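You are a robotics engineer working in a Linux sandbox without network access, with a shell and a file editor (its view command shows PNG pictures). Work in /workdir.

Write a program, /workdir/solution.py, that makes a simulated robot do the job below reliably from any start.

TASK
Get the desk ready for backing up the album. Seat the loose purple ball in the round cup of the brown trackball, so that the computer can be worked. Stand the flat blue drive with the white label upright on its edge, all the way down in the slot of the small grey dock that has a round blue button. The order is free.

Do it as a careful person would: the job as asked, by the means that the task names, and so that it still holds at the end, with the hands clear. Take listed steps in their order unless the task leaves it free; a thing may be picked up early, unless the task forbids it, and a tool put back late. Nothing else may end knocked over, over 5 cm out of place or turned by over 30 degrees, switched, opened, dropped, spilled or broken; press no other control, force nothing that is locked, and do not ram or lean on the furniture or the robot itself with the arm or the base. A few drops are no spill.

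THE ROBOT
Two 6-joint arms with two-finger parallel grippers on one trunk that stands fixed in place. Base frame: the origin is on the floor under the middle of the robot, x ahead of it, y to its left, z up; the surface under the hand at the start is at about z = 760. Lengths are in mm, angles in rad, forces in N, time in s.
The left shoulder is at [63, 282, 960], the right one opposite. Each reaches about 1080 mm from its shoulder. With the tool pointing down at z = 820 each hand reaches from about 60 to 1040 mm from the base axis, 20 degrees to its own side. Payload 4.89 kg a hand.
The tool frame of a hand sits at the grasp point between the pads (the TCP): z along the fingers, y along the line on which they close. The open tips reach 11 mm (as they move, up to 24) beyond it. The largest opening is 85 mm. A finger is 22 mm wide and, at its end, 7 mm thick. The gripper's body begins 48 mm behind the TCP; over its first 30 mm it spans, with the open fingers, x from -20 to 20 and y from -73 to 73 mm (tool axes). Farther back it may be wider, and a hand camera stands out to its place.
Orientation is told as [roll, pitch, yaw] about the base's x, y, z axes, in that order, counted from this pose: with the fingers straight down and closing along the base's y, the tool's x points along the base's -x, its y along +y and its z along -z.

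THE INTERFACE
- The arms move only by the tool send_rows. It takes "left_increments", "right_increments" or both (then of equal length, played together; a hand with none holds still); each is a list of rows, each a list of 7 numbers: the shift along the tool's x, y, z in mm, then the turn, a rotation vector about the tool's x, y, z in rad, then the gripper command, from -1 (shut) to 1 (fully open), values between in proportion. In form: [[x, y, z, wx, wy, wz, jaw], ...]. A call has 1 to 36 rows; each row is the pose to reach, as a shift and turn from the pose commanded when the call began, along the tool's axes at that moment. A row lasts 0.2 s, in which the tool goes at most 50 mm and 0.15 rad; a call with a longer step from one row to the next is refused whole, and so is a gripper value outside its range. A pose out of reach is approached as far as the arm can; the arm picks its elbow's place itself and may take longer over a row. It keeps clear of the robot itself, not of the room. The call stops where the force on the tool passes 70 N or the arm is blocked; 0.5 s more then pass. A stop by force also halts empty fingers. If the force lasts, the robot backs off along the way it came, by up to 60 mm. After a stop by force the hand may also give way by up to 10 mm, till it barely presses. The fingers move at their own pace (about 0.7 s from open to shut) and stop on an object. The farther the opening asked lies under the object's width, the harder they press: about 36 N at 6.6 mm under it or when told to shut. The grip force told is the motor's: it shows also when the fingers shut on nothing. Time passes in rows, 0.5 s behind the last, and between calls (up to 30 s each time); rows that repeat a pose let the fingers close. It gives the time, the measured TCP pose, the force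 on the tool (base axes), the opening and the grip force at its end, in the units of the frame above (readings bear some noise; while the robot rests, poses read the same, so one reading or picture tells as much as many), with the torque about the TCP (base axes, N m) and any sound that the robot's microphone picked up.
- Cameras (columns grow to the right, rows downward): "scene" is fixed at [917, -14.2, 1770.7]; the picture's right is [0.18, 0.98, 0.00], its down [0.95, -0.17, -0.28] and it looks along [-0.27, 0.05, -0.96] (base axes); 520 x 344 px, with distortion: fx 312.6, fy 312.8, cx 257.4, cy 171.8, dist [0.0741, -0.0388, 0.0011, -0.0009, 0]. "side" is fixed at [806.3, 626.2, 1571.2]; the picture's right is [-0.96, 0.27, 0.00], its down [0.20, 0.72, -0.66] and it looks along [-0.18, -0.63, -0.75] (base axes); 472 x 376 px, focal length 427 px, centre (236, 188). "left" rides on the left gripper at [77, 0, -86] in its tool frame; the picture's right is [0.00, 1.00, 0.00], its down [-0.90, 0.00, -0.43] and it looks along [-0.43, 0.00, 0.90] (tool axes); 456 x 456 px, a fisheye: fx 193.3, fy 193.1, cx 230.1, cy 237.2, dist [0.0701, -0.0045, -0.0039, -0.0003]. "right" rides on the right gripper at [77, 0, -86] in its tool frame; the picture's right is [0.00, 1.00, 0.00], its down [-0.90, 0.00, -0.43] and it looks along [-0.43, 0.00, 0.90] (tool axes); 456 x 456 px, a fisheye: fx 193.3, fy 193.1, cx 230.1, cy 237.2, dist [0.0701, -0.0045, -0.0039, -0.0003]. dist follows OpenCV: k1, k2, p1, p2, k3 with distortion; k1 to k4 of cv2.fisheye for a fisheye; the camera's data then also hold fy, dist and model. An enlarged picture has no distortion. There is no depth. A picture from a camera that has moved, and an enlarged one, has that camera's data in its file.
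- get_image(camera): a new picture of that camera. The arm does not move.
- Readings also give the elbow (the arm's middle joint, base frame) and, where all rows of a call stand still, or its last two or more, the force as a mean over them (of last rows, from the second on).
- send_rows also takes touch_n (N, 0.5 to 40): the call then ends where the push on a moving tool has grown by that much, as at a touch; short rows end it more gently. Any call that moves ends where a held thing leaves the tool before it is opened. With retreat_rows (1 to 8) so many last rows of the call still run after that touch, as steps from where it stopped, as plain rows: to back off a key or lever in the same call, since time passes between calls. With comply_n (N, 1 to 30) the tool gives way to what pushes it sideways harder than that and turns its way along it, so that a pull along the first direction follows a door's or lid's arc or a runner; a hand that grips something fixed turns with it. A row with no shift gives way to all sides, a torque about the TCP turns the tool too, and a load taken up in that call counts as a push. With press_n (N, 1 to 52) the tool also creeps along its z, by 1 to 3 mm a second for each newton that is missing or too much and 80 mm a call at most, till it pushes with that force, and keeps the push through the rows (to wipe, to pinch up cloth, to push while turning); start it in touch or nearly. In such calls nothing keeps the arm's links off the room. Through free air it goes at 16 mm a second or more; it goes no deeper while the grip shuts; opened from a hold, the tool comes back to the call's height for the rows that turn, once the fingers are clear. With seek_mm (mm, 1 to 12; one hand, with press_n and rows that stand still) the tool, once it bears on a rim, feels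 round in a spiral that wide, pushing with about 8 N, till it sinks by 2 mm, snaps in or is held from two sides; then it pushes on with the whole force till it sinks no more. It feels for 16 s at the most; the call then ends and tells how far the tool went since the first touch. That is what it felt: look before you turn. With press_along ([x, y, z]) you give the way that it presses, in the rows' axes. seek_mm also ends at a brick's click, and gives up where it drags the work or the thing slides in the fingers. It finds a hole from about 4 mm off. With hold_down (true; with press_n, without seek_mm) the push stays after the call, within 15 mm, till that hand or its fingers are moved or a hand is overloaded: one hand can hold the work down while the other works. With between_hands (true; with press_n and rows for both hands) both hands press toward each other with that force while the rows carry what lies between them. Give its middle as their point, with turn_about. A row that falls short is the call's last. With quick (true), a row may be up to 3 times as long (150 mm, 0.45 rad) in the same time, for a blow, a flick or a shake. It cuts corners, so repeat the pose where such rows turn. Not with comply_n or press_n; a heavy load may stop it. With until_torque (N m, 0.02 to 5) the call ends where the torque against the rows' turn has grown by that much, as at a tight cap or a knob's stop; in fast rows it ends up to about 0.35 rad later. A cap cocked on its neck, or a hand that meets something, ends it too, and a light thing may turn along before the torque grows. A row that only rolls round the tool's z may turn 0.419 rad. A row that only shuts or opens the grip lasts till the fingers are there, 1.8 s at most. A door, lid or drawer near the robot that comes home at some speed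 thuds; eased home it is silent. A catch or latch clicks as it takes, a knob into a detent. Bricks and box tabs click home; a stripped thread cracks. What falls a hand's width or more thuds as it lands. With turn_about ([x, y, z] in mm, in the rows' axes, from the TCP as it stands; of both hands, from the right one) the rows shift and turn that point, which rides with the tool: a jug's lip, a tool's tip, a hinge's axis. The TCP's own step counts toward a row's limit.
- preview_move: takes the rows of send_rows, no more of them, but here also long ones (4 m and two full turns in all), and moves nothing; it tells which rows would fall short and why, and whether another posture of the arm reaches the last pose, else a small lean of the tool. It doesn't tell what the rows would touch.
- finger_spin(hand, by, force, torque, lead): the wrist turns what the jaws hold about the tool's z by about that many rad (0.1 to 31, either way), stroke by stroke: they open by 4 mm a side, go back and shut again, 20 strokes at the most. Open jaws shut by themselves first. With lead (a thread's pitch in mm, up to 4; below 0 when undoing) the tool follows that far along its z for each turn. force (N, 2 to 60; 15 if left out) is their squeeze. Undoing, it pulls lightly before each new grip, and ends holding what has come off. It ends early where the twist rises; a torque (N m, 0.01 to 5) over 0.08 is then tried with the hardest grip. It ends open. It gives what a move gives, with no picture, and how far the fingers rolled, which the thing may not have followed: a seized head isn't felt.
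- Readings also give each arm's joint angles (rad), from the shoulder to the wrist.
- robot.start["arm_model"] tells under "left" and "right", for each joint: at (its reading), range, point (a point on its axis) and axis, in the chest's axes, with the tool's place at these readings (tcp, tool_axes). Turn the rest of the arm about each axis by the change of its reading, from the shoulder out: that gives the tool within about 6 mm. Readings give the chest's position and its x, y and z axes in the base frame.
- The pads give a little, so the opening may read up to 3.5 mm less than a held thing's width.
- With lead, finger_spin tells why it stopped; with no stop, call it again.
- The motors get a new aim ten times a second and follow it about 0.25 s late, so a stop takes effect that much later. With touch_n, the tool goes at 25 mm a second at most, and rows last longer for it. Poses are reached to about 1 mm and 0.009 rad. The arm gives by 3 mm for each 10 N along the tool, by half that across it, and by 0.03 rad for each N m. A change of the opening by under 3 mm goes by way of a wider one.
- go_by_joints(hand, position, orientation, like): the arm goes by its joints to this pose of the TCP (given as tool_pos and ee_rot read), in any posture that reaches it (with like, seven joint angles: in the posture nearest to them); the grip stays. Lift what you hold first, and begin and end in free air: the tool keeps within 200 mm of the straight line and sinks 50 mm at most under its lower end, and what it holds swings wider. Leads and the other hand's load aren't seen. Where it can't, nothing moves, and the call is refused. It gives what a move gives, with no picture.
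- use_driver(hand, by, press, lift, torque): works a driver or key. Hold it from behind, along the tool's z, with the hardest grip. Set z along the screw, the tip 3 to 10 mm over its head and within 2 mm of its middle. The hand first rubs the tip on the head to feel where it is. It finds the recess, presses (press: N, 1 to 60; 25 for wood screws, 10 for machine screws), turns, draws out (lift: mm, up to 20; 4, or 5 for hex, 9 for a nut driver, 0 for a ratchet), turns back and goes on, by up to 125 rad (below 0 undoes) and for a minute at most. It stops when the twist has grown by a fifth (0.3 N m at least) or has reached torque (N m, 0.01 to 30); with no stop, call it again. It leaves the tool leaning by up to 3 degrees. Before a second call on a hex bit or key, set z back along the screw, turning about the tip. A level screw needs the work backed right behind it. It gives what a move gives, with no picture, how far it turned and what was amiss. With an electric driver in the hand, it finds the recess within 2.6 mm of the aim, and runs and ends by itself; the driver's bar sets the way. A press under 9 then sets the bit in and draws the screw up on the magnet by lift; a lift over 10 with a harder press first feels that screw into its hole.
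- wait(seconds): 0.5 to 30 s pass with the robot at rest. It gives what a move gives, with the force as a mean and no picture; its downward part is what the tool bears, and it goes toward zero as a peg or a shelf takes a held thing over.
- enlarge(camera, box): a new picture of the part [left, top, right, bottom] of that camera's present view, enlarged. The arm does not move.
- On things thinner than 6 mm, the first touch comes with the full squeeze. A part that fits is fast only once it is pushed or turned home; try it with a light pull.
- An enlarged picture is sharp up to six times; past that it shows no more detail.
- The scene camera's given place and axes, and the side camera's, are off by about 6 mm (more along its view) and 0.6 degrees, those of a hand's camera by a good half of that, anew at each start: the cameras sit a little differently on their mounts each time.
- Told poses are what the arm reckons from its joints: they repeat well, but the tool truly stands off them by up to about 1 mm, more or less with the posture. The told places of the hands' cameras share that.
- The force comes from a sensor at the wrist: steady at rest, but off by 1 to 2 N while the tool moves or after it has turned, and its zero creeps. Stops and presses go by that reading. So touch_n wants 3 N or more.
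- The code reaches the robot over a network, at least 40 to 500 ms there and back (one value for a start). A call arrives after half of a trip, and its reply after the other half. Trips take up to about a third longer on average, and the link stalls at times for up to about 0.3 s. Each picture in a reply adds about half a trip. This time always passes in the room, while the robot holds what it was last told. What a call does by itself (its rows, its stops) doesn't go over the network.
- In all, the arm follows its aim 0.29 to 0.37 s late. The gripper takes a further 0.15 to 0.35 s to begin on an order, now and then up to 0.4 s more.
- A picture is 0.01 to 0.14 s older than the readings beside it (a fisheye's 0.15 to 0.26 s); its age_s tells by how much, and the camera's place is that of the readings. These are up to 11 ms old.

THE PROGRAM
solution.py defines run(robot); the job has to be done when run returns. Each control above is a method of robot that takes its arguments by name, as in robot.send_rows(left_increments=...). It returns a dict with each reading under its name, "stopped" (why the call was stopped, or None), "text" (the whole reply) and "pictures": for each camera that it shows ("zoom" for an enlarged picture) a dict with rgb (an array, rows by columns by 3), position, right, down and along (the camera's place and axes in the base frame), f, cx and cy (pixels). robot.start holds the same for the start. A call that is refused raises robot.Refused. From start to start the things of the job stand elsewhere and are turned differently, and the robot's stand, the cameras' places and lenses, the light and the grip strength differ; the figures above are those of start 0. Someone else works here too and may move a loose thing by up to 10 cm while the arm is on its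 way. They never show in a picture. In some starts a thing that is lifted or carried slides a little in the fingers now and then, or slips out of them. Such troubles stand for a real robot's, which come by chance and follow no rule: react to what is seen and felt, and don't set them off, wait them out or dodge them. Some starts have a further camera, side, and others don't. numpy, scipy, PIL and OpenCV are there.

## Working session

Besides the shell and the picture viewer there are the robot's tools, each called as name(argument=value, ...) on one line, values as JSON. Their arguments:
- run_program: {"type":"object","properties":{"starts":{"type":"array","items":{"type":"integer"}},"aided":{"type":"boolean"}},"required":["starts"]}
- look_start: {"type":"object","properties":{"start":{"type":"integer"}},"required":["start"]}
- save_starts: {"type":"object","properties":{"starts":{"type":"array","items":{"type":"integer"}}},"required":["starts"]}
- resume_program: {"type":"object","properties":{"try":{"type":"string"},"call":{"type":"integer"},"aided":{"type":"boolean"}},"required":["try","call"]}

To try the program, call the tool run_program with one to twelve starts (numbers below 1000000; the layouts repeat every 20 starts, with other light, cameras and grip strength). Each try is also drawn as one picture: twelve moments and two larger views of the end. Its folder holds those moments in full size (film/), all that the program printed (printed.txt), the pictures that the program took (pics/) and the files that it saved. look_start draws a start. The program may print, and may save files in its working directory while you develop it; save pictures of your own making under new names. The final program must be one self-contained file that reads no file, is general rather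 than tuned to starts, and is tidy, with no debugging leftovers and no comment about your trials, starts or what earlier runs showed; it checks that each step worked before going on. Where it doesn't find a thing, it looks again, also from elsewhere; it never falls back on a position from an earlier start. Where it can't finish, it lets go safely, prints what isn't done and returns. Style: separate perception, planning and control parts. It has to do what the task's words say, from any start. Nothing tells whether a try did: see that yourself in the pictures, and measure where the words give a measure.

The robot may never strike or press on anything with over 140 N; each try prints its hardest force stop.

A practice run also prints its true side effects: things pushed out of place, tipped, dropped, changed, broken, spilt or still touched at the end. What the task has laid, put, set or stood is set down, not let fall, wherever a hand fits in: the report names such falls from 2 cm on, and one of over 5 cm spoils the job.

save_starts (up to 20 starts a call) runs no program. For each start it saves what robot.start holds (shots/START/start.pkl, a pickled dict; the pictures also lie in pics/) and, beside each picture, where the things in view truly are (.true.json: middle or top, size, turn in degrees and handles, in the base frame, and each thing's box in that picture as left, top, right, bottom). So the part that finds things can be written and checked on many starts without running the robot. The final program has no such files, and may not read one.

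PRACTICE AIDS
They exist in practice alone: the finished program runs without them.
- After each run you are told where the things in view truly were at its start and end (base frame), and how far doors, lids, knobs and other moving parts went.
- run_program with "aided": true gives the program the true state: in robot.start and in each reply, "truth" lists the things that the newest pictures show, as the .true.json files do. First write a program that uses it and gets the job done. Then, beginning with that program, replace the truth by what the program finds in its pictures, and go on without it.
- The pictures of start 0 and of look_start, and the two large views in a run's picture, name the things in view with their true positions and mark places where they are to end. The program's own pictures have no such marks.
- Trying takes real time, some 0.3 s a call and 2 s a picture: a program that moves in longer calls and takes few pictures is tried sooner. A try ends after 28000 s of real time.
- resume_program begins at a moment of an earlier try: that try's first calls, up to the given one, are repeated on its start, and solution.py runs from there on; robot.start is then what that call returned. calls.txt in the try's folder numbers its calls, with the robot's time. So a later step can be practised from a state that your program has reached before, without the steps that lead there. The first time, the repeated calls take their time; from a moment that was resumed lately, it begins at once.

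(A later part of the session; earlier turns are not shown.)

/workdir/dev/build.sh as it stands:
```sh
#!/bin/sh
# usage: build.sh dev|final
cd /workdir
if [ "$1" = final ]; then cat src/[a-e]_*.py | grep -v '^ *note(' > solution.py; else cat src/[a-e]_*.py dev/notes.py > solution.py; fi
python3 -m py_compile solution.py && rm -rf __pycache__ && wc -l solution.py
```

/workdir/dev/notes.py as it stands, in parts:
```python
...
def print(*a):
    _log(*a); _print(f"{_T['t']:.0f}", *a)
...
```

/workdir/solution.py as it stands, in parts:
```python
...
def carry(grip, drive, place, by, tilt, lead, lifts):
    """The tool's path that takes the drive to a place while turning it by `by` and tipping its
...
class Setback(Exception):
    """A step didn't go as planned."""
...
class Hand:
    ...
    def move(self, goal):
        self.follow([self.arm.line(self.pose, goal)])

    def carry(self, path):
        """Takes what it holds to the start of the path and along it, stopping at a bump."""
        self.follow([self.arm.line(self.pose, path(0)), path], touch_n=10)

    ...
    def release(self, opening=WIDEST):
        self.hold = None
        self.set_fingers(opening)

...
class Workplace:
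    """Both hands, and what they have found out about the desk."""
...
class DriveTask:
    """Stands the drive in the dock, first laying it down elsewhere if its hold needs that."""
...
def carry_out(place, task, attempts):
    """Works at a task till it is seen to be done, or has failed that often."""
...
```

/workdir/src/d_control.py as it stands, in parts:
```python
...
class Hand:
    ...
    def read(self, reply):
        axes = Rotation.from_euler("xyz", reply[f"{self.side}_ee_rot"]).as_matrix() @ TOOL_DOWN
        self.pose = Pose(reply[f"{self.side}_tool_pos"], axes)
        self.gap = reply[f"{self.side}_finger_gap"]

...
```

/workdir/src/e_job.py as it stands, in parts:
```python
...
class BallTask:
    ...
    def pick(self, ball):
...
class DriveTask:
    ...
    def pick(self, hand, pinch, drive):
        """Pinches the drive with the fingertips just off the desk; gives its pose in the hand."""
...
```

run_program(starts=[43,44,45,46,47,48,49,59], aided=true)

```text
start 43: the program ran to its end; ended at 253 s after 94 calls; force stops 0; side effects: none; picture: runs/014_start43/film.png
truly, at the start (base frame, mm): trackball ball middle [502.0, 273.0, 787.0], turned -114.0 degrees; trackball cup top [803.0, 305.0, 768.0], turned -90.0 degrees; backup drive middle [972.0, 19.0, 765.0], turned 100.0 degrees; drive dock bay top [816.0, -160.0, 773.0], turned -90.0 degrees; main click button middle [757.0, 333.0, 776.0], slid to -0.0 (shut 0.0, open 1.0); cassette lid middle [552.0, -172.0, 815.0], turned to 0.3 degrees (shut 0.0, open 100.0); menu click button middle [760.0, 271.0, 776.0], slid to -0.0 (shut 0.0, open 1.0); tape eject key middle [501.0, -224.0, 815.0], turned to -0.0 degrees (shut 0.0, open 12.0); tape play key middle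 [458.0, -172.0, 810.0], slid to -0.0 (shut 0.0, open 3.0); tape rewind key middle [458.0, -128.0, 810.0], slid to -0.0 (shut 0.0, open 3.0); tape stop key middle [458.0, -216.0, 810.0], slid to -0.0 (shut 0.0, open 3.0); cassette player middle [562.0, -172.0, 787.0], turned -90.0 degrees; trackball middle [798.0, 302.0, 776.0], turned -88.0 degrees; trackpad click plate middle [836.0, 465.0, 768.0], slid to -0.0 (shut 0.0, open 1.0); trackpad middle [838.0, 465.0, 765.0], turned -90.0 degrees; copy button middle [774.0, -132.0, 808.0], slid to -0.0 (shut 0.0, open 2.0)
truly, at the end (base frame, mm): trackball ball middle [803.0, 305.0, 795.0], turned -111.0 degrees; trackball cup top [803.0, 305.0, 768.0], turned -90.0 degrees; backup drive middle [817.0, -160.0, 823.0], turned -90.0 degrees; drive dock bay top [816.0, -160.0, 773.0], turned -90.0 degrees; tape stop key middle [458.0, -216.0, 810.0], slid to -0.0 (shut 0.0, open 3.0); tape eject key middle [501.0, -224.0, 815.0], turned to -0.0 degrees (shut 0.0, open 12.0); tape play key middle [458.0, -172.0, 810.0], slid to -0.0 (shut 0.0, open 3.0); tape rewind key middle [458.0, -128.0, 810.0], slid to -0.0 (shut 0.0, open 3.0); cassette lid middle [552.0, -172.0, 815.0], turned to 0.3 degrees (shut 0.0, open 100.0); cassette player middle [562.0, -172.0, 787.0], turned -90.0 degrees; cassette middle [490.0, 20.0, 766.0], turned -83.0 degrees
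truly, parts that move: main click button slides from 0 (shut) to 1 (open) mm: -0 at the start, -0 to -0 on the way, -0 at the end; cassette lid turns from 0 (shut) to 100 (open) degrees: 0.3 at the start, 0.3 to 0.3 on the way, 0.3 at the end; menu click button slides from 0 (shut) to 1 (open) mm: -0 at the start, -0 to -0 on the way, -0 at the end; tape eject key turns from 0 (shut) to 12 (open) degrees: -0 at the start, -0 to -0 on the way, -0 at the end; tape play key slides from 0 (shut) to 3 (open) mm: -0 at the start, -0 to -0 on the way, -0 at the end; tape rewind key slides from 0 (shut) to 3 (open) mm: -0 at the start, -0 to -0 on the way, -0 at the end; tape stop key slides from 0 (shut) to 3 (open) mm: -0 at the start, -0 to -0 on the way, -0 at the end; trackpad click plate slides from 0 (shut) to 1 (open) mm: -0 at the start, -0 to -0 on the way, -0 at the end
253 Done: the ball is in the cup and the drive stands in the dock.

start 44: the program ran to its end; ended at 292 s after 101 calls; force stops 0; side effects: none; picture: runs/014_start44/film.png
truly, at the start (base frame, mm): trackball ball middle [506.0, 328.0, 787.0], turned -120.0 degrees; trackball cup top [853.0, 255.0, 768.0], turned -90.0 degrees; backup drive middle [875.0, -29.0, 765.0], turned 88.0 degrees; drive dock bay top [866.0, -210.0, 773.0], turned -90.0 degrees; cassette lid middle [602.0, -222.0, 815.0], turned to 0.3 degrees (shut 0.0, open 100.0); tape rewind key middle [508.0, -178.0, 810.0], slid to -0.0 (shut 0.0, open 3.0); cassette player middle [612.0, -222.0, 787.0], turned -90.0 degrees; tape play key middle [508.0, -222.0, 810.0], slid to -0.0 (shut 0.0, open 3.0); tape eject key middle [551.0, -274.0, 815.0], turned to -0.0 degrees (shut 0.0, open 12.0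); cassette middle [660.0, -40.0, 766.0], turned -102.0 degrees; tape stop key middle [508.0, -266.0, 810.0], slid to -0.0 (shut 0.0, open 3.0); cassette middle [540.0, -30.0, 766.0], turned -83.0 degrees; copy button middle [824.0, -182.0, 808.0], slid to -0.0 (shut 0.0, open 2.0); main click button middle [807.0, 283.0, 776.0], slid to -0.0 (shut 0.0, open 1.0); menu click button middle [810.0, 221.0, 776.0], slid to -0.0 (shut 0.0, open 1.0); trackpad click plate middle [886.0, 415.0, 768.0], slid to -0.0 (shut 0.0, open 1.0)
truly, at the end (base frame, mm): trackball ball middle [853.0, 255.0, 795.0], turned 143.0 degrees; trackball cup top [853.0, 255.0, 768.0], turned -90.0 degrees; backup drive middle [866.0, -210.0, 823.0], turned -90.0 degrees; drive dock bay top [866.0, -210.0, 773.0], turned -90.0 degrees; tape stop key middle [508.0, -266.0, 810.0], slid to -0.0 (shut 0.0, open 3.0); tape play key middle [508.0, -222.0, 810.0], slid to -0.0 (shut 0.0, open 3.0); tape eject key middle [551.0, -274.0, 815.0], turned to -0.0 degrees (shut 0.0, open 12.0); tape rewind key middle [508.0, -178.0, 810.0], slid to -0.0 (shut 0.0, open 3.0); cassette lid middle [602.0, -222.0, 815.0], turned to 0.3 degrees (shut 0.0, open 100.0); cassette player middle [612.0, -222.0, 787.0], turned -90.0 degrees; cassette middle [540.0, -30.0, 766.0], turned -83.0 degrees
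truly, parts that move: cassette lid turns from 0 (shut) to 100 (open) degrees: 0.3 at the start, 0.3 to 0.3 on the way, 0.3 at the end; tape rewind key slides from 0 (shut) to 3 (open) mm: -0 at the start, -0 to -0 on the way, -0 at the end; tape play key slides from 0 (shut) to 3 (open) mm: -0 at the start, -0 to -0 on the way, -0 at the end; tape eject key turns from 0 (shut) to 12 (open) degrees: -0 at the start, -0 to -0 on the way, -0 at the end; tape stop key slides from 0 (shut) to 3 (open) mm: -0 at the start, -0 to -0 on the way, -0 at the end; copy button slides from 0 (shut) to 2 (open) mm: -0 at the start, -0 to -0 on the way, -0 at the end; main click button slides from 0 (shut) to 1 (open) mm: -0 at the start, -0 to -0 on the way, -0 at the end; menu click button slides from 0 (shut) to 1 (open) mm: -0 at the start, -0 to -0 on the way, -0 at the end
176 Setback: what the right hand held has slipped out.
292 Done: the ball is in the cup and the drive stands in the dock.

start 45: the program ran to its end; ended at 301 s after 114 calls; force stops 0; side effects: none; picture: runs/014_start45/film.png
truly, at the start (base frame, mm): trackball ball middle [695.0, 421.0, 787.0], turned 11.0 degrees; trackball cup top [803.0, 255.0, 768.0], turned -90.0 degrees; backup drive middle [965.0, -66.0, 765.0], turned -31.0 degrees; drive dock bay top [816.0, -210.0, 773.0], turned -90.0 degrees; cassette lid middle [552.0, -222.0, 815.0], turned to 0.3 degrees (shut 0.0, open 100.0); cassette player middle [562.0, -222.0, 787.0], turned -90.0 degrees; cassette middle [610.0, -40.0, 766.0], turned -102.0 degrees; tape eject key middle [501.0, -274.0, 815.0], turned to -0.0 degrees (shut 0.0, open 12.0); drive dock middle [800.0, -210.0, 783.0], turned -90.0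 degrees; tape rewind key middle [458.0, -178.0, 810.0], slid to -0.0 (shut 0.0, open 3.0); tape play key middle [458.0, -222.0, 810.0], slid to -0.0 (shut 0.0, open 3.0); tape stop key middle [458.0, -266.0, 810.0], slid to -0.0 (shut 0.0, open 3.0); cassette middle [490.0, -30.0, 766.0], turned -83.0 degrees; main click button middle [757.0, 283.0, 776.0], slid to -0.0 (shut 0.0, open 1.0); player lead middle [803.0, -297.0, 766.0]; menu click button middle [760.0, 221.0, 776.0], slid to -0.0 (shut 0.0, open 1.0)
truly, at the end (base frame, mm): trackball ball middle [803.0, 255.0, 795.0], turned -4.0 degrees; trackball cup top [803.0, 255.0, 768.0], turned -90.0 degrees; backup drive middle [816.0, -210.0, 823.0], turned -90.0 degrees; drive dock bay top [816.0, -210.0, 773.0], turned -90.0 degrees; tape stop key middle [458.0, -266.0, 810.0], slid to -0.0 (shut 0.0, open 3.0); tape play key middle [458.0, -222.0, 810.0], slid to -0.0 (shut 0.0, open 3.0); tape eject key middle [501.0, -274.0, 815.0], turned to -0.0 degrees (shut 0.0, open 12.0); tape rewind key middle [458.0, -178.0, 810.0], slid to -0.0 (shut 0.0, open 3.0); cassette lid middle [552.0, -222.0, 815.0], turned to 0.3 degrees (shut 0.0, open 100.0); cassette player middle [562.0, -222.0, 787.0], turned -90.0 degrees; cassette middle [490.0, -30.0, 766.0], turned -83.0 degrees; cassette middle [610.0, -40.0, 766.0], turned -102.0 degrees
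truly, parts that move: cassette lid turns from 0 (shut) to 100 (open) degrees: 0.3 at the start, 0.3 to 0.3 on the way, 0.3 at the end; tape eject key turns from 0 (shut) to 12 (open) degrees: -0 at the start, -0 to -0 on the way, -0 at the end; tape rewind key slides from 0 (shut) to 3 (open) mm: -0 at the start, -0 to -0 on the way, -0 at the end; tape play key slides from 0 (shut) to 3 (open) mm: -0 at the start, -0 to -0 on the way, -0 at the end; tape stop key slides from 0 (shut) to 3 (open) mm: -0 at the start, -0 to -0 on the way, -0 at the end; main click button slides from 0 (shut) to 1 (open) mm: -0 at the start, -0 to -0 on the way, -0 at the end; menu click button slides from 0 (shut) to 1 (open) mm: -0 at the start, -0 to -0 on the way, -0 at the end; highest c key turns from 0 (shut) to 3 (open) degrees: -0 at the start, -0 to -0 on the way, -0 at the end
204 Setback: what the right hand held has slipped out.
301 Done: the ball is in the cup and the drive stands in the dock.

start 46: the program ran to its end; ended at 232 s after 80 calls; force stops 0; side effects: none; picture: runs/014_start46/film.png
truly, at the start (base frame, mm): trackball ball middle [514.0, 287.0, 787.0], turned -150.0 degrees; trackball cup top [803.0, 305.0, 768.0], turned -90.0 degrees; backup drive middle [793.0, 23.0, 765.0], turned 72.0 degrees; drive dock bay top [816.0, -160.0, 773.0], turned -90.0 degrees; cassette lid middle [552.0, -172.0, 815.0], turned to 0.3 degrees (shut 0.0, open 100.0); tape rewind key middle [458.0, -128.0, 810.0], slid to -0.0 (shut 0.0, open 3.0); tape play key middle [458.0, -172.0, 810.0], slid to -0.0 (shut 0.0, open 3.0); tape eject key middle [501.0, -224.0, 815.0], turned to -0.0 degrees (shut 0.0, open 12.0); cassette player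 middle [562.0, -172.0, 787.0], turned -90.0 degrees; tape stop key middle [458.0, -216.0, 810.0], slid to -0.0 (shut 0.0, open 3.0); cassette middle [610.0, 10.0, 766.0], turned -102.0 degrees; cassette middle [490.0, 20.0, 766.0], turned -83.0 degrees; copy button middle [774.0, -132.0, 808.0], slid to -0.0 (shut 0.0, open 2.0); main click button middle [757.0, 333.0, 776.0], slid to -0.0 (shut 0.0, open 1.0); menu click button middle [760.0, 271.0, 776.0], slid to -0.0 (shut 0.0, open 1.0); drive dock middle [800.0, -160.0, 783.0], turned -90.0 degrees
truly, at the end (base frame, mm): trackball ball middle [803.0, 305.0, 795.0], turned -148.0 degrees; trackball cup top [803.0, 305.0, 768.0], turned -90.0 degrees; backup drive middle [817.0, -160.0, 823.0], turned -90.0 degrees; drive dock bay top [816.0, -160.0, 773.0], turned -90.0 degrees; tape stop key middle [458.0, -216.0, 810.0], slid to -0.0 (shut 0.0, open 3.0); tape eject key middle [501.0, -224.0, 815.0], turned to -0.0 degrees (shut 0.0, open 12.0); tape play key middle [458.0, -172.0, 810.0], slid to -0.0 (shut 0.0, open 3.0); tape rewind key middle [458.0, -128.0, 810.0], slid to -0.0 (shut 0.0, open 3.0); cassette lid middle [552.0, -172.0, 815.0], turned to 0.3 degrees (shut 0.0, open 100.0); cassette player middle [562.0, -172.0, 787.0], turned -90.0 degrees; cassette middle [490.0, 20.0, 766.0], turned -83.0 degrees
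truly, parts that move: cassette lid turns from 0 (shut) to 100 (open) degrees: 0.3 at the start, 0.3 to 0.3 on the way, 0.3 at the end; tape rewind key slides from 0 (shut) to 3 (open) mm: -0 at the start, -0 to -0 on the way, -0 at the end; tape play key slides from 0 (shut) to 3 (open) mm: -0 at the start, -0 to -0 on the way, -0 at the end; tape eject key turns from 0 (shut) to 12 (open) degrees: -0 at the start, -0 to -0 on the way, -0 at the end; tape stop key slides from 0 (shut) to 3 (open) mm: -0 at the start, -0 to -0 on the way, -0 at the end; copy button slides from 0 (shut) to 2 (open) mm: -0 at the start, -0 to -0 on the way, -0 at the end; main click button slides from 0 (shut) to 1 (open) mm: -0 at the start, -0 to -0 on the way, -0 at the end; menu click button slides from 0 (shut) to 1 (open) mm: -0 at the start, -0 to -0 on the way, -0 at the end
232 Done: the ball is in the cup and the drive stands in the dock.

start 47: the program ran to its end; ended at 392 s after 144 calls; force stops 0; side effects: none; picture: runs/014_start47/film.png
truly, at the start (base frame, mm): trackball ball middle [492.0, 279.0, 787.0], turned 121.0 degrees; trackball cup top [853.0, 305.0, 768.0], turned -90.0 degrees; backup drive middle [821.0, -3.0, 765.0], turned -8.0 degrees; drive dock bay top [866.0, -160.0, 773.0], turned -90.0 degrees; cassette lid middle [602.0, -172.0, 815.0], turned to 0.3 degrees (shut 0.0, open 100.0); tape eject key middle [551.0, -224.0, 815.0], turned to -0.0 degrees (shut 0.0, open 12.0); cassette player middle [612.0, -172.0, 787.0], turned -90.0 degrees; copy button middle [824.0, -132.0, 808.0], slid to -0.0 (shut 0.0, open 2.0); tape stop key middle [508.0, -216.0, 810.0], slid to -0.0 (shut 0.0, open 3.0); tape play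 key middle [508.0, -172.0, 810.0], slid to -0.0 (shut 0.0, open 3.0); drive dock middle [850.0, -160.0, 783.0], turned -90.0 degrees; tape rewind key middle [508.0, -128.0, 810.0], slid to -0.0 (shut 0.0, open 3.0); player lead middle [853.0, -247.0, 766.0]; main click button middle [807.0, 333.0, 776.0], slid to -0.0 (shut 0.0, open 1.0); menu click button middle [810.0, 271.0, 776.0], slid to -0.0 (shut 0.0, open 1.0); cassette middle [660.0, 10.0, 766.0], turned -102.0 degrees
truly, at the end (base frame, mm): trackball ball middle [853.0, 305.0, 795.0], turned 180.0 degrees; trackball cup top [853.0, 305.0, 768.0], turned -90.0 degrees; backup drive middle [867.0, -160.0, 823.0], turned -90.0 degrees; drive dock bay top [866.0, -160.0, 773.0], turned -90.0 degrees; tape stop key middle [508.0, -216.0, 810.0], slid to -0.0 (shut 0.0, open 3.0); tape play key middle [508.0, -172.0, 810.0], slid to -0.0 (shut 0.0, open 3.0); tape eject key middle [551.0, -224.0, 815.0], turned to -0.0 degrees (shut 0.0, open 12.0); tape rewind key middle [508.0, -128.0, 810.0], slid to -0.0 (shut 0.0, open 3.0); cassette lid middle [602.0, -172.0, 815.0], turned to 0.3 degrees (shut 0.0, open 100.0); cassette player middle [612.0, -172.0, 787.0], turned -90.0 degrees; cassette middle [540.0, 20.0, 766.0], turned -83.0 degrees
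truly, parts that move: cassette lid turns from 0 (shut) to 100 (open) degrees: 0.3 at the start, 0.3 to 0.3 on the way, 0.3 at the end; tape eject key turns from 0 (shut) to 12 (open) degrees: -0 at the start, -0 to -0 on the way, -0 at the end; copy button slides from 0 (shut) to 2 (open) mm: -0 at the start, -0 to -0 on the way, -0 at the end; tape stop key slides from 0 (shut) to 3 (open) mm: -0 at the start, -0 to -0 on the way, -0 at the end; tape play key slides from 0 (shut) to 3 (open) mm: -0 at the start, -0 to -0 on the way, -0 at the end; tape rewind key slides from 0 (shut) to 3 (open) mm: -0 at the start, -0 to -0 on the way, -0 at the end; main click button slides from 0 (shut) to 1 (open) mm: -0 at the start, -0 to -0 on the way, -0 at the end; menu click button slides from 0 (shut) to 1 (open) mm: -0 at the start, -0 to -0 on the way, -0 at the end
165 Setback: what the left hand held has slipped out.
229 Setback: what the left hand held has slipped out.
392 Done: the ball is in the cup and the drive stands in the dock.

start 48: the program ran to its end; ended at 258 s after 97 calls; force stops 0; side effects: none; picture: runs/014_start48/film.png
truly, at the start (base frame, mm): trackball ball middle [487.0, 203.0, 787.0], turned -30.0 degrees; trackball cup top [803.0, 255.0, 768.0], turned -90.0 degrees; backup drive middle [835.0, 67.0, 765.0], turned 5.0 degrees; drive dock bay top [816.0, -210.0, 773.0], turned -90.0 degrees; cassette lid middle [552.0, -222.0, 815.0], turned to 0.3 degrees (shut 0.0, open 100.0); cassette player middle [562.0, -222.0, 787.0], turned -90.0 degrees; tape eject key middle [501.0, -274.0, 815.0], turned to -0.0 degrees (shut 0.0, open 12.0); copy button middle [774.0, -182.0, 808.0], slid to -0.0 (shut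 0.0, open 2.0); tape play key middle [458.0, -222.0, 810.0], slid to -0.0 (shut 0.0, open 3.0); tape stop key middle [458.0, -266.0, 810.0], slid to -0.0 (shut 0.0, open 3.0); tape rewind key middle [458.0, -178.0, 810.0], slid to -0.0 (shut 0.0, open 3.0); drive dock middle [800.0, -210.0, 783.0], turned -90.0 degrees; player lead middle [803.0, -297.0, 766.0]; cassette middle [610.0, -40.0, 766.0], turned -102.0 degrees; main click button middle [757.0, 283.0, 776.0], slid to -0.0 (shut 0.0, open 1.0); cassette middle [490.0, -30.0, 766.0], turned -83.0 degrees
truly, at the end (base frame, mm): trackball ball middle [803.0, 255.0, 795.0], turned -26.0 degrees; trackball cup top [803.0, 255.0, 768.0], turned -90.0 degrees; backup drive middle [817.0, -210.0, 823.0], turned -90.0 degrees; drive dock bay top [816.0, -210.0, 773.0], turned -90.0 degrees; tape stop key middle [458.0, -266.0, 810.0], slid to -0.0 (shut 0.0, open 3.0); tape play key middle [458.0, -222.0, 810.0], slid to -0.0 (shut 0.0, open 3.0); tape eject key middle [501.0, -274.0, 815.0], turned to -0.0 degrees (shut 0.0, open 12.0); tape rewind key middle [458.0, -178.0, 810.0], slid to -0.0 (shut 0.0, open 3.0); cassette lid middle [552.0, -222.0, 815.0], turned to 0.3 degrees (shut 0.0, open 100.0); cassette player middle [562.0, -222.0, 787.0], turned -90.0 degrees; cassette middle [490.0, -30.0, 766.0], turned -83.0 degrees; cassette middle [610.0, -40.0, 766.0], turned -102.0 degrees
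truly, parts that move: cassette lid turns from 0 (shut) to 100 (open) degrees: 0.3 at the start, 0.3 to 0.3 on the way, 0.3 at the end; tape eject key turns from 0 (shut) to 12 (open) degrees: -0 at the start, -0 to -0 on the way, -0 at the end; copy button slides from 0 (shut) to 2 (open) mm: -0 at the start, -0 to -0 on the way, -0 at the end; tape play key slides from 0 (shut) to 3 (open) mm: -0 at the start, -0 to -0 on the way, -0 at the end; tape stop key slides from 0 (shut) to 3 (open) mm: -0 at the start, -0 to -0 on the way, -0 at the end; tape rewind key slides from 0 (shut) to 3 (open) mm: -0 at the start, -0 to -0 on the way, -0 at the end; main click button slides from 0 (shut) to 1 (open) mm: -0 at the start, -0 to -0 on the way, -0 at the end; menu click button slides from 0 (shut) to 1 (open) mm: -0 at the start, -0 to -0 on the way, -0 at the end
258 Done: the ball is in the cup and the drive stands in the dock.

start 49: the program ran to its end; ended at 264 s after 96 calls; force stops 0; side effects: none; picture: runs/014_start49/film.png
truly, at the start (base frame, mm): trackball ball middle [596.0, 125.0, 787.0], turned -59.0 degrees; trackball cup top [803.0, 205.0, 768.0], turned -90.0 degrees; backup drive middle [910.0, -24.0, 765.0], turned 112.0 degrees; drive dock bay top [816.0, -260.0, 773.0], turned -90.0 degrees; cassette lid middle [552.0, -272.0, 815.0], turned to 0.3 degrees (shut 0.0, open 100.0); cassette player middle [562.0, -272.0, 787.0], turned -90.0 degrees; tape eject key middle [501.0, -324.0, 815.0], turned to -0.0 degrees (shut 0.0, open 12.0); tape rewind key middle [458.0, -228.0, 810.0], slid to -0.0 (shut 0.0, open 3.0); tape play key middle [458.0, -272.0, 810.0], slid to -0.0 (shut 0.0, open 3.0); tape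 stop key middle [458.0, -316.0, 810.0], slid to -0.0 (shut 0.0, open 3.0); copy button middle [774.0, -232.0, 808.0], slid to -0.0 (shut 0.0, open 2.0); main click button middle [757.0, 233.0, 776.0], slid to -0.0 (shut 0.0, open 1.0); cassette middle [610.0, -90.0, 766.0], turned -102.0 degrees; menu click button middle [760.0, 171.0, 776.0], slid to -0.0 (shut 0.0, open 1.0); cassette middle [490.0, -80.0, 766.0], turned -83.0 degrees; drive dock middle [800.0, -260.0, 783.0], turned -90.0 degrees
truly, at the end (base frame, mm): trackball ball middle [803.0, 205.0, 795.0], turned -49.0 degrees; trackball cup top [803.0, 205.0, 768.0], turned -90.0 degrees; backup drive middle [816.0, -261.0, 823.0], turned -90.0 degrees; drive dock bay top [816.0, -260.0, 773.0], turned -90.0 degrees; tape play key middle [458.0, -272.0, 810.0], slid to -0.0 (shut 0.0, open 3.0); tape stop key middle [458.0, -316.0, 810.0], slid to -0.0 (shut 0.0, open 3.0); tape rewind key middle [458.0, -228.0, 810.0], slid to -0.0 (shut 0.0, open 3.0); tape eject key middle [501.0, -324.0, 815.0], turned to -0.0 degrees (shut 0.0, open 12.0); cassette lid middle [552.0, -272.0, 815.0], turned to 0.3 degrees (shut 0.0, open 100.0); cassette player middle [562.0, -272.0, 787.0], turned -90.0 degrees; cassette middle [490.0, -80.0, 766.0], turned -83.0 degrees; cassette middle [610.0, -90.0, 766.0], turned -102.0 degrees
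truly, parts that move: cassette lid turns from 0 (shut) to 100 (open) degrees: 0.3 at the start, 0.3 to 0.3 on the way, 0.3 at the end; tape eject key turns from 0 (shut) to 12 (open) degrees: -0 at the start, -0 to -0 on the way, -0 at the end; tape rewind key slides from 0 (shut) to 3 (open) mm: -0 at the start, -0 to -0 on the way, -0 at the end; tape play key slides from 0 (shut) to 3 (open) mm: -0 at the start, -0 to -0 on the way, -0 at the end; tape stop key slides from 0 (shut) to 3 (open) mm: -0 at the start, -0 to -0 on the way, -0 at the end; copy button slides from 0 (shut) to 2 (open) mm: -0 at the start, -0 to -0 on the way, -0 at the end; main click button slides from 0 (shut) to 1 (open) mm: -0 at the start, -0 to -0 on the way, -0 at the end; menu click button slides from 0 (shut) to 1 (open) mm: -0 at the start, -0 to -0 on the way, -0 at the end
264 Done: the ball is in the cup and the drive stands in the dock.

start 59: the program ran to its end; ended at 277 s after 102 calls; force stops 0; side effects: none; picture: runs/014_start59/film.png
truly, at the start (base frame, mm): trackball ball middle [711.0, 396.0, 787.0], turned -119.0 degrees; trackball cup top [853.0, 255.0, 768.0], turned -90.0 degrees; backup drive middle [783.0, 38.0, 765.0], turned 125.0 degrees; drive dock bay top [866.0, -210.0, 773.0], turned -90.0 degrees; cassette lid middle [602.0, -222.0, 815.0], turned to 0.3 degrees (shut 0.0, open 100.0); tape rewind key middle [508.0, -178.0, 810.0], slid to -0.0 (shut 0.0, open 3.0); tape play key middle [508.0, -222.0, 810.0], slid to -0.0 (shut 0.0, open 3.0); cassette player middle [612.0, -222.0, 787.0], turned -90.0 degrees; tape eject key middle [551.0, -274.0, 815.0], turned to -0.0 degrees (shut 0.0, open 12.0); tape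 stop key middle [508.0, -266.0, 810.0], slid to -0.0 (shut 0.0, open 3.0); cassette middle [660.0, -40.0, 766.0], turned -102.0 degrees; cassette middle [540.0, -30.0, 766.0], turned -83.0 degrees; main click button middle [807.0, 283.0, 776.0], slid to -0.0 (shut 0.0, open 1.0); drive dock middle [850.0, -210.0, 783.0], turned -90.0 degrees; menu click button middle [810.0, 221.0, 776.0], slid to -0.0 (shut 0.0, open 1.0); player lead middle [853.0, -297.0, 766.0]
truly, at the end (base frame, mm): trackball ball middle [853.0, 255.0, 795.0], turned -131.0 degrees; trackball cup top [853.0, 255.0, 768.0], turned -90.0 degrees; backup drive middle [868.0, -210.0, 823.0], turned -90.0 degrees; drive dock bay top [866.0, -210.0, 773.0], turned -90.0 degrees; tape stop key middle [508.0, -266.0, 810.0], slid to -0.0 (shut 0.0, open 3.0); tape play key middle [508.0, -222.0, 810.0], slid to -0.0 (shut 0.0, open 3.0); tape eject key middle [551.0, -274.0, 815.0], turned to -0.0 degrees (shut 0.0, open 12.0); tape rewind key middle [508.0, -178.0, 810.0], slid to -0.0 (shut 0.0, open 3.0); cassette lid middle [602.0, -222.0, 815.0], turned to 0.3 degrees (shut 0.0, open 100.0); cassette player middle [612.0, -222.0, 787.0], turned -90.0 degrees; cassette middle [540.0, -30.0, 766.0], turned -83.0 degrees
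truly, parts that move: cassette lid turns from 0 (shut) to 100 (open) degrees: 0.3 at the start, 0.3 to 0.3 on the way, 0.3 at the end; tape rewind key slides from 0 (shut) to 3 (open) mm: -0 at the start, -0 to -0 on the way, -0 at the end; tape play key slides from 0 (shut) to 3 (open) mm: -0 at the start, -0 to -0 on the way, -0 at the end; tape eject key turns from 0 (shut) to 12 (open) degrees: -0 at the start, -0 to -0 on the way, -0 at the end; tape stop key slides from 0 (shut) to 3 (open) mm: -0 at the start, -0 to -0 on the way, -0 at the end; main click button slides from 0 (shut) to 1 (open) mm: -0 at the start, -0 to -0 on the way, -0 at the end; menu click button slides from 0 (shut) to 1 (open) mm: -0 at the start, -0 to -0 on the way, -0 at the end; highest c key turns from 0 (shut) to 3 (open) degrees: -0 at the start, -0 to -0 on the way, -0 at the end
277 Done: the ball is in the cup and the drive stands in the dock.
```

```bash
cd /workdir && cat > dev/margins.py <<'EOF'
import sys,glob,re,numpy as np,collections
S=collections.defaultdict(list); slips=[]
for p in sys.argv[1:]:
  for d in sorted(glob.glob(f'runs/{p}*')):
    L=open(d+'/log.txt').read().split('\n'); n=d.split('start')[1]; pick=None
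    for i,l in enumerate(L):
        w=l.split()
        if len(w)<3: continue
        if w[1]=='candidate': S[f'cand {w[2]} {w[3]} {w[4]}'].append((float(w[5]),n))
        if w[1]=='locate': S['locate score '+w[2]].append((float(w[3]),n)); S['locate supp '+w[2]].append((float(w[4]),n))
        if w[1]=='fixture': S['fixture '+w[2]].append((float(w[3]),n))
        if w[1]=='still': S['still '+w[3]].append((float(w[4]),n))
        if w[1:3]==['held','ball']: S['held ball'].append((float(w[3]),n))
        if w[1:3]==['fit','drive']: S['fit drive '+w[3]].append((float(w[5]),n))
        if w[1:3]==['desk','touch']: S['touch'].append((float(w[3]),n))
        if w[1]=='laid': S['laid'].append((float(w[2]),n))
        if w[1]=='inserted': S['inserted'].append((float(w[2]),n))
        if w[1]=='wide': S['wide '+w[2]].append((float(w[3]),n))
        if w[1:3]==['ball','down']: S['ball down'].append((float(l.split('[')[1].strip(']').split()[2]),n))
        if w[0]=='.':
            m=re.search(r'\[\s*([-\d. ]+)\] err ([\d.]+) ([\d.]+) gap ([-\d.]+) f \[(.*?)\]',l); pos=np.array(m[1].split(),float)
            f=np.linalg.norm(np.array(m[5].split(','),float)); 
            if 'touch_n' not in l: S['free force'].append((round(f,1),n)); S['err'].append((float(m[2]),n)); S['errrot'].append((float(m[3]),n))
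            if w[3]=='n1' and 66<float(m[4])<73: pick=(pos,float(w[1]))
            if 'left the tool' in l: slips.append((n,int(np.linalg.norm(pos-pick[0])),int(float(w[1])-pick[1]),int(pos[2]-pick[0][2])))
for k in sorted(S):
    v=sorted(S[k]); print(k.ljust(26),len(v),'low',v[:3],'high',v[-2:])
print('slips (start, mm, s, rise)',slips)
EOF
python3 dev/margins.py 011 013 014 | sed "s/'//g"
```

```text
ball down                  20 low [(1.86, 14), (3.46, 17), (3.93, 11)] high [(6.85, 46), (6.96, 42)]
cand ball sphere scene     20 low [(0.7, 45), (0.71, 18), (0.72, 11)] high [(0.81, 47), (0.83, 44)]
cand cup flat scene        20 low [(0.68, 10), (0.68, 17), (0.7, 14)] high [(0.76, 12), (0.77, 43)]
cand dock flat scene       20 low [(0.77, 17), (0.8, 11), (0.8, 13)] high [(0.9, 15), (0.9, 48)]
cand drive flat scene      38 low [(0.71, 12), (0.76, 12), (0.76, 12)] high [(0.85, 47), (0.85, 47)]
err                        1454 low [(0.0, 10), (0.0, 10), (0.0, 10)] high [(4.1, 59), (4.6, 10)]
errrot                     1454 low [(0.0, 10), (0.0, 10), (0.0, 10)] high [(0.012, 46), (0.012, 49)]
fit drive flat             187 low [(0.33, 18), (0.33, 18), (0.35, 18)] high [(1.0, 59), (1.0, 59)]
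fixture cup                20 low [(0.94, 16), (0.97, 45), (0.98, 13)] high [(1.0, 48), (1.0, 59)]
fixture dock               20 low [(0.95, 42), (0.95, 48), (0.96, 10)] high [(0.99, 46), (1.0, 40)]
free force                 1454 low [(np.float64(0.1), 12), (np.float64(0.1), 13), (np.float64(0.1), 15)] high [(np.float64(16.3), 17), (np.float64(16.6), 17)]
held ball                  20 low [(0.62, 14), (0.67, 17), (0.67, 49)] high [(0.83, 43), (0.87, 16)]
inserted                   21 low [(-0.42, 13), (-0.13, 44), (-0.06, 49)] high [(0.78, 42), (33.78, 11)]
laid                       21 low [(-1.07, 14), (-0.32, 59), (-0.2, 43)] high [(0.48, 15), (0.75, 15)]
locate score ball          40 low [(0.68, 10), (0.69, 47), (0.7, 13)] high [(0.81, 46), (0.82, 49)]
locate score cup           80 low [(0.53, 45), (0.54, 16), (0.54, 16)] high [(0.74, 45), (0.75, 43)]
locate score dock          80 low [(0.49, 12), (0.51, 14), (0.51, 16)] high [(0.78, 42), (0.79, 42)]
locate supp ball           40 low [(0.72, 13), (0.73, 44), (0.77, 10)] high [(1.0, 48), (1.0, 49)]
locate supp cup            80 low [(0.94, 16), (0.96, 16), (0.97, 45)] high [(1.0, 59), (1.0, 59)]
locate supp dock           80 low [(0.89, 48), (0.9, 16), (0.9, 44)] high [(1.0, 59), (1.0, 59)]
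still cup                  20 low [(0.66, 59), (0.69, 49), (0.7, 11)] high [(0.8, 15), (0.81, 43)]
still dock                 26 low [(0.79, 11), (0.8, 42), (0.81, 18)] high [(0.95, 45), (1.0, 11)]
touch                      59 low [(-1.09, 16), (-0.77, 40), (-0.71, 17)] high [(4.91, 16), (7.77, 14)]
wide drive                 1 low [(0.76, 18)] high [(0.76, 18)]
slips (start, mm, s, rise) [(10, 60, 6, 50), (12, 32, 3, 19), (12, 62, 5, 48), (15, 47, 5, 39), (15, 104, 8, 72), (17, 52, 4, 18), (17, 101, 6, 19), (17, 91, 6, 19), (17, 20, 2, 20), (42, 19, 2, 19), (42, 82, 6, 20), (44, 58, 6, 50), (45, 63, 5, 44), (47, 44, 2, 44), (47, 47, 3, 47)]
```

```bash
cd /workdir && python3 - <<'EOF'
import glob,re,numpy as np
for d in sorted(glob.glob('runs/01[134]*')):
    L=open(d+'/log.txt').read().split('\n')
    for i,l in enumerate(L):
        if l.startswith('   .') and 'touch_n' not in l:
            f=np.array(re.search(r' f \[(.*?)\]',l)[1].split(','),float)
            if np.linalg.norm(f)>7.5: print(d[5:],l[:110],'|',L[i-1][:40],'|',L[i+1][:30])
EOF
grep -B12 -A12 'inserted 33' runs/011_start11/log.txt | cut -c1-150
```

```text
011_start10    . 115.1 r n25  [ 869.1 -115.8  906.2] err 0.6 0.009 gap 85.1 f [6.1, -6.4, -4.5]   | 108 locate dock 0.70 1.00 <[ 915.9 -155. |    = truth [(' ball', [903.0, 
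011_start10    . 127.8 r n24  [ 882.4 -203.1  906. ] err 0.5 0.001 gap 85.1 f [-5.2, 5.7, 4.3]   |    . 121.9 r n24  [ 875.7 -159.2  906.1] |    = truth [(' ball', [903.0, 
011_start10    . 133.1 r n5  [ 882.1 -203.3  940.7] err 0.8 0.000 gap 85.1 f [-5.4, 6.1, 4.3]   | 128 fixture dock 0.96 <[ 916.3 -159.1  8 |    . 138.8 r n23  [ 399.7 -279
011_start14    . 239.2 r n33  [763.8  18.6 846. ] err 0.9 0.002 gap 85.2 f [-7.9, -4.2, -1.7]   |    . 231.9 l n23  [ 399.2  318.9 1058.9] |    = truth [(' ball', [803.0, 
011_start14    . 241.3 r n4  [764.3  17.2 820.6] err 0.4 0.005 gap 85.2 f [-7.7, -4.0, -1.3]   | 239 fit drive flat 0.87 1.00 <[779.8  -1 |    . 244.8 r n12 {'touch_n': 4
013_start17    . 97.8 r n25  [ 772.8 -168.   901. ] err 0.5 0.005 gap 85.1 f [-5.1, 1.2, 6.7]   | 92 locate dock 0.73 1.00 <[ 817.1 -209.1 |    = truth [(' ball', [803.0, 
013_start17    . 109.2 r n24  [ 781.8 -255.4  901.5] err 0.2 0.004 gap 85.1 f [5.1, -0.8, -5.7]   |    . 103.6 r n24  [ 777.2 -212.   901.2] |    = truth [(' ball', [803.0, 
013_start17    . 112.8 r n5  [ 781.8 -255.5  939.6] err 0.4 0.000 gap 85.1 f [5.4, -0.9, -5.8]   | 109 fixture dock 0.97 <[ 815.7 -209.5  8 |    . 118.4 r n24  [ 399.8 -280
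013_start17    . 140.5 r n32  [ 964.3 -129.7  845.5] err 0.7 0.009 gap 85.1 f [6.3, -1.5, -7.2]   | 127 plan <[ 960.7 -134.6  764.8] yaw -12 |    = truth [(' ball', [803.0, 
013_start17    . 142.6 r n4  [ 964.4 -129.6  819.1] err 0.8 0.004 gap 85.1 f [5.7, -1.8, -6.6]   | 140 fit drive flat 0.84 1.00 <[ 960.4 -1 |    . 144.1 r n4  [ 963.8 -128.
013_start17    . 144.1 r n4  [ 963.8 -128.8  820.2] err 0.8 0.004 gap 85.1 f [5.8, -2.2, -6.6]   |    . 142.6 r n4  [ 964.4 -129.6  819.1]  |    . 145.7 r n4  [ 964.3 -129.
013_start17    . 145.7 r n4  [ 964.3 -129.5  819.1] err 0.7 0.006 gap 85.1 f [6.1, -2.0, -6.6]   |    . 144.1 r n4  [ 963.8 -128.8  820.2]  |    . 149.2 r n13 {'touch_n': 4
013_start17    . 171.0 r n31  [ 752.7 -210.1  907. ] err 0.9 0.005 gap 85.1 f [-4.0, 3.7, 8.3]   |    . 164.0 r n6  [ 922.4 -105.7  869.6]  |    = truth [(' ball', [803.0, 
013_start17    . 173.0 r n5  [ 752.4 -209.8  940.2] err 0.5 0.000 gap 85.1 f [-4.1, 3.5, 7.8]   | 171 drive seated 0.15 0.54 [ 15.34 -24.8 |    . 177.4 r n18  [ 399.5 -279
013_start17    . 177.4 r n18  [ 399.5 -279.8 1059. ] err 1.1 0.003 gap 85.1 f [-5.3, 1.3, 6.8]   |    . 173.0 r n5  [ 752.4 -209.8  940.2]  | 177 candidate drive flat scene
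013_start17    . 186.5 r n24  [ 936.6 -120.8  897.1] err 0.5 0.003 gap 85.1 f [-6.2, 1.9, 8.5]   | 177 candidate drive flat scene 0.78 <[ 9 |    = truth [(' ball', [803.0, 
013_start17    . 227.7 r n28  [ 753.1 -210.   907. ] err 1.2 0.007 gap 85.1 f [-4.0, 4.0, 7.9]   |    . 221.3 r n6  [855.5 -65.6 869.5] err |    = truth [(' ball', [803.0, 
013_start17    . 229.7 r n5  [ 753.1 -210.   940.3] err 0.3 0.002 gap 85.1 f [-4.4, 3.7, 7.9]   | 228 drive seated 0.21 0.50 [  6.52 -20.0 |    . 234.0 r n18  [ 399.1 -277
013_start17    . 234.0 r n18  [ 399.1 -277.8 1059.4] err 2.5 0.005 gap 85.1 f [-5.6, 1.9, 7.0]   |    . 229.7 r n5  [ 753.1 -210.   940.3]  | 234 candidate drive flat scene
013_start17    . 243.0 r n23  [898.1 -80.7 901.3] err 1.8 0.006 gap 85.1 f [-6.4, 1.9, 8.7]   | 234 candidate drive flat scene 0.78 <[87 |    = truth [(' ball', [803.0, 
013_start17    . 253.6 r n17  [874.  -83.9 842.4] err 0.6 0.004 gap 85.1 f [-9.6, 1.9, 13.0]   | 243 plan <[874.  -83.3 764.8] yaw -100.7 |    = truth [(' ball', [803.0, 
013_start17    . 255.6 r n4  [874.1 -82.8 817.8] err 0.5 0.006 gap 85.1 f [-9.5, 2.1, 13.4]   | 254 fit drive flat 0.87 1.00 <[874.5 -82 |    . 259.3 r n13 {'touch_n': 4
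013_start17    . 379.6 r n33  [ 752.1 -210.   906.5] err 0.5 0.003 gap 85.1 f [8.4, 1.4, -4.1]   |    . 372.2 r n6  [771.2  -8.1 870.2] err |    = truth [(' ball', [803.0, 
013_start17    . 381.6 r n5  [ 752.1 -210.2  939.8] err 0.3 0.000 gap 85.1 f [8.4, 1.5, -4.3]   | 380 drive seated 0.21 0.47 [  6.67 -22.0 |    . 386.0 r n18  [ 400.5 -280
013_start17    . 386.0 r n18  [ 400.5 -280.5 1060. ] err 0.7 0.005 gap 85.1 f [7.5, -0.9, -5.0]   |    . 381.6 r n5  [ 752.1 -210.2  939.8]  | 386 candidate drive flat scene
013_start40    . 105.8 r n25  [ 766.2 -167.2  901.4] err 0.6 0.004 gap 85.2 f [-1.8, 7.4, -3.3]   | 99 locate dock 0.74 1.00 <[ 810.9 -207.6 |    = truth [(' ball', [802.0, 
013_start40    . 211.8 r n32  [796.  -10.9 845.2] err 0.4 0.005 gap 85.2 f [-1.9, 7.5, -4.2]   |    . 204.5 l n24  [ 399.5  319.2 1061. ] |    = truth [(' ball', [802.0, 
013_start40    . 214.3 r n4  [794.3 -11.1 820.5] err 0.2 0.004 gap 85.2 f [-1.7, 8.4, -4.0]   | 212 fit drive flat 0.83 1.00 <[809.3 -29 |    . 217.9 r n12 {'touch_n': 4
013_start42    . 170.7 r n31  [ 802.1 -260.5  906.8] err 0.7 0.003 gap 85.3 f [-1.2, 5.1, -7.2]   |    . 163.7 r n6  [899.2  -6.2 869.5] err |    = truth [(' ball', [853.0, 
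013_start42    . 173.0 r n5  [ 801.3 -260.4  940.3] err 0.9 0.000 gap 85.3 f [-0.5, 5.4, -7.4]   | 171 drive seated 0.30 0.47 [  7.74 -23.0 |    . 177.6 r n19  [ 400.5 -279
013_start42    . 186.9 r n25  [890.6   2.5 894.5] err 2.5 0.007 gap 85.3 f [-2.0, 5.0, -5.9]   | 178 candidate drive flat scene 0.84 <[90 |    = truth [(' ball', [853.0, 
013_start42    . 227.8 r n28  [ 801.9 -260.2  906.3] err 0.6 0.003 gap 85.3 f [-0.5, 5.6, -7.5]   |    . 221.4 r n6  [837.5 -58.6 869.9] err |    = truth [(' ball', [853.0, 
013_start42    . 230.1 r n5  [ 801.9 -260.2  940.2] err 0.2 0.002 gap 85.3 f [-0.4, 5.6, -8.2]   | 228 drive seated 0.30 0.46 [  8.33 -23.2 |    . 234.7 r n19  [ 399.3 -279
013_start42    . 253.5 r n18  [856.9 -27.  842.5] err 0.5 0.003 gap 85.3 f [-2.5, 7.4, -7.2]   | 243 plan <[856.5 -26.9 764.8] yaw -92.0> |    = truth [(' ball', [853.0, 
013_start42    . 255.7 r n4  [856.8 -27.1 818.1] err 0.6 0.005 gap 85.3 f [-1.7, 6.8, -7.0]   | 254 fit drive flat 0.86 1.00 <[856.8 -26 |    . 259.3 r n13 {'touch_n': 4
014_start44    . 158.9 r n20  [851.8 -28.1 846.1] err 0.8 0.003 gap 85.0 f [4.8, 4.1, -5.2]   |    . 153.9 r n20  [869.2 -29.3 871.3] er |    = truth [(' ball', [853.0, 
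014_start44    . 161.6 r n4  [852.9 -28.6 820.3] err 0.6 0.004 gap 85.0 f [4.9, 4.1, -5.1]   | 159 fit drive flat 0.79 1.00 <[874.9 -29 |    . 165.3 r n13 {'touch_n': 4
014_start44    . 191.9 r n21  [ 802.1 -210.4  906. ] err 0.7 0.003 gap 85.0 f [-6.4, -4.6, 4.1]   |    . 186.7 r n21  [ 831.9 -128.3  889.2] |    = truth [(' ball', [853.0, 
014_start44    . 194.7 r n5  [ 802.  -210.4  940.1] err 0.1 0.000 gap 85.0 f [-6.4, -4.7, 3.7]   | 192 drive seated 0.25 0.50 [  5.25 -20.7 |    . 199.5 r n19  [ 400.  -280
014_start44    . 199.5 r n19  [ 400.  -280.7 1059.4] err 0.9 0.003 gap 85.0 f [-4.9, -4.3, 5.3]   |    . 194.7 r n5  [ 802.  -210.4  940.1]  | 200 candidate drive flat scene
014_start44    . 208.5 r n24  [894.1 -35.4 902.1] err 1.3 0.004 gap 85.0 f [-4.9, -3.5, 4.7]   | 200 candidate drive flat scene 0.76 <[87 |    = truth [(' ball', [853.0, 
014_start44    . 257.0 r n6  [ 849.9 -210.1  895.2] err 0.2 0.003 gap 70.0 f [-4.0, -6.2, 2.3]   | 254 still there dock 0.83 [-0.52 -0.25   |    = truth [(' ball', [853.0, 
014_start47    . 311.5 l n19  [834.5  83.7 901.2] err 0.4 0.005 gap 84.7 f [-1.0, 1.5, 7.4]   |    . 306.9 l n19  [815.5  90.3 873.9] er |    = truth [(' ball', [853.0, 
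014_start49    . 118.0 r n24  [ 784.6 -280.4  906.3] err 1.0 0.005 gap 85.2 f [2.7, -0.4, 7.6]   |    . 112.3 r n24  [ 780.3 -249.7  905.1] |    = truth [(' ball', [803.0, 
014_start49    . 121.6 r n5  [ 783.9 -280.7  939.9] err 0.8 0.002 gap 85.2 f [2.5, -0.6, 7.1]   | 118 fixture dock 0.96 <[ 816.1 -260.4  8 |    . 127.5 r n25  [ 400.3 -280
165 fit drive flat 0.85 1.00 <[852.8 -51.3 765.1] yaw -30.8> 0.50
165 held [-0.09 -0.02  0.3  -0.01 -0.01 -0.  ]
   . 167.9 r n4 {'touch_n': 10} [833.5 -39.8 801.3] err 0.6 0.006 gap 70.1 f [-0.2, 0.0, -0.9]  
   . 176.1 r n27 {'touch_n': 10} [ 858.3 -128.2  905.8] err 0.8 0.008 gap 70.1 f [-2.7, 0.8, -1.9]  
   . 182.5 r n27 {'touch_n': 10} [ 857.5 -210.2  912.4] err 1.0 0.007 gap 70.1 f [4.1, 2.6, -1.8]  
   = truth [(' ball', [853.0, 255.0, 795.0], -87.0, 2), ('drive', [866.0, -210.0, 886.0], -90.0, 73)]
182 fit drive flat 0.75 1.00 <[ 864.9 -210.3  887.1] yaw 179.2> 72.47
182 held [-0.53  0.13  0.39 -0.    0.    0.  ]
182 still there dock 0.79 [-0.4   0.15  0.59]
   . 185.7 r n7  [ 850.7 -210.2  890.3] err 0.8 0.005 gap 70.1 f [4.8, 2.5, -1.2]  
   . 187.5 r n4  [ 851.8 -209.9  889.9] err 0.5 0.007 gap 70.1 f [4.2, 1.8, -1.5]  
   . 189.5 r n13 {'touch_n': 4.0} [ 851.9 -209.7  878.5] err 37.6 0.005 gap 70.1 f [0.1, 0.6, 0.0] stopped in row 6 (right hand): the force on the too
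190 inserted 33.78
   . 191.3 r n4  [ 852.  -210.   892.4] err 0.4 0.010 gap 70.1 f [-0.1, -0.1, -0.7]  
   = truth [(' ball', [853.0, 255.0, 795.0], -87.0, 2), ('drive', [868.0, -210.0, 870.0], -90.0, 90)]
191 fit drive flat 0.86 1.00 <[ 866.7 -209.9  869.7] yaw 63.5> 90.21
191 held [ 0.87 -0.16 -0.02  0.01  0.   -0.  ]
191 still there dock 1.00 [-0.78  0.03 -0.03]
   . 193.8 r n4  [ 851.5 -210.6  890.8] err 0.3 0.004 gap 70.1 f [-0.2, 0.0, -1.1]  
   . 197.5 r n13 {'touch_n': 4.0} [ 852.  -210.6  845.8] err 4.0 0.008 gap 70.1 f [0.1, 0.2, 0.3] stopped in row 13 (right hand): the force on the too
198 inserted 0.09
   . 199.2 r n2 {'touch_n': 10} [ 851.5 -210.7  845.6] err 5.9 0.008 gap 70.1 f [0.9, -0.2, 0.2] stopped in row 2 (right hand): the force on the tool 
199 pushed -0.01
   . 200.9 r n4  [ 851.7 -210.7  846.8] err 0.8 0.010 gap 70.1 f [-0.1, 0.2, -1.1]  
   . 202.5 r n1  [ 851.7 -210.7  846.9] err 0.1 0.000 gap 85.1 f [-0.3, -0.1, -0.1]  
```

```bash
cd /workdir && cat > dev/x_drop.py <<'EOF'


def run(robot):
    place = Workplace(robot); task = DriveTask(place)
    rng = np.random.default_rng(int(abs(robot.start['left_tool_pos'][0] * 10 + robot.start['right_tool_pos'][1] * 100)))
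    drops = list(rng.uniform(0.35, 0.8, 2))
    insert = DriveTask.insert
    def dropping(self, hand, move, drive):
        if not drops:
            return insert(self, hand, move, drive)
        t = drops.pop()
        self.pick(hand, move.hold, drive)
        hand.carry(lambda s: move.path(s * t))
        hand.release()
        raise Setback(f"test drop at {t:.2f}")
    DriveTask.insert = dropping
    print("result", carry_out(place, task, 9))
EOF
dev/build.sh dev && cat dev/x_drop.py >> solution.py
```

```text
1461 solution.py
```

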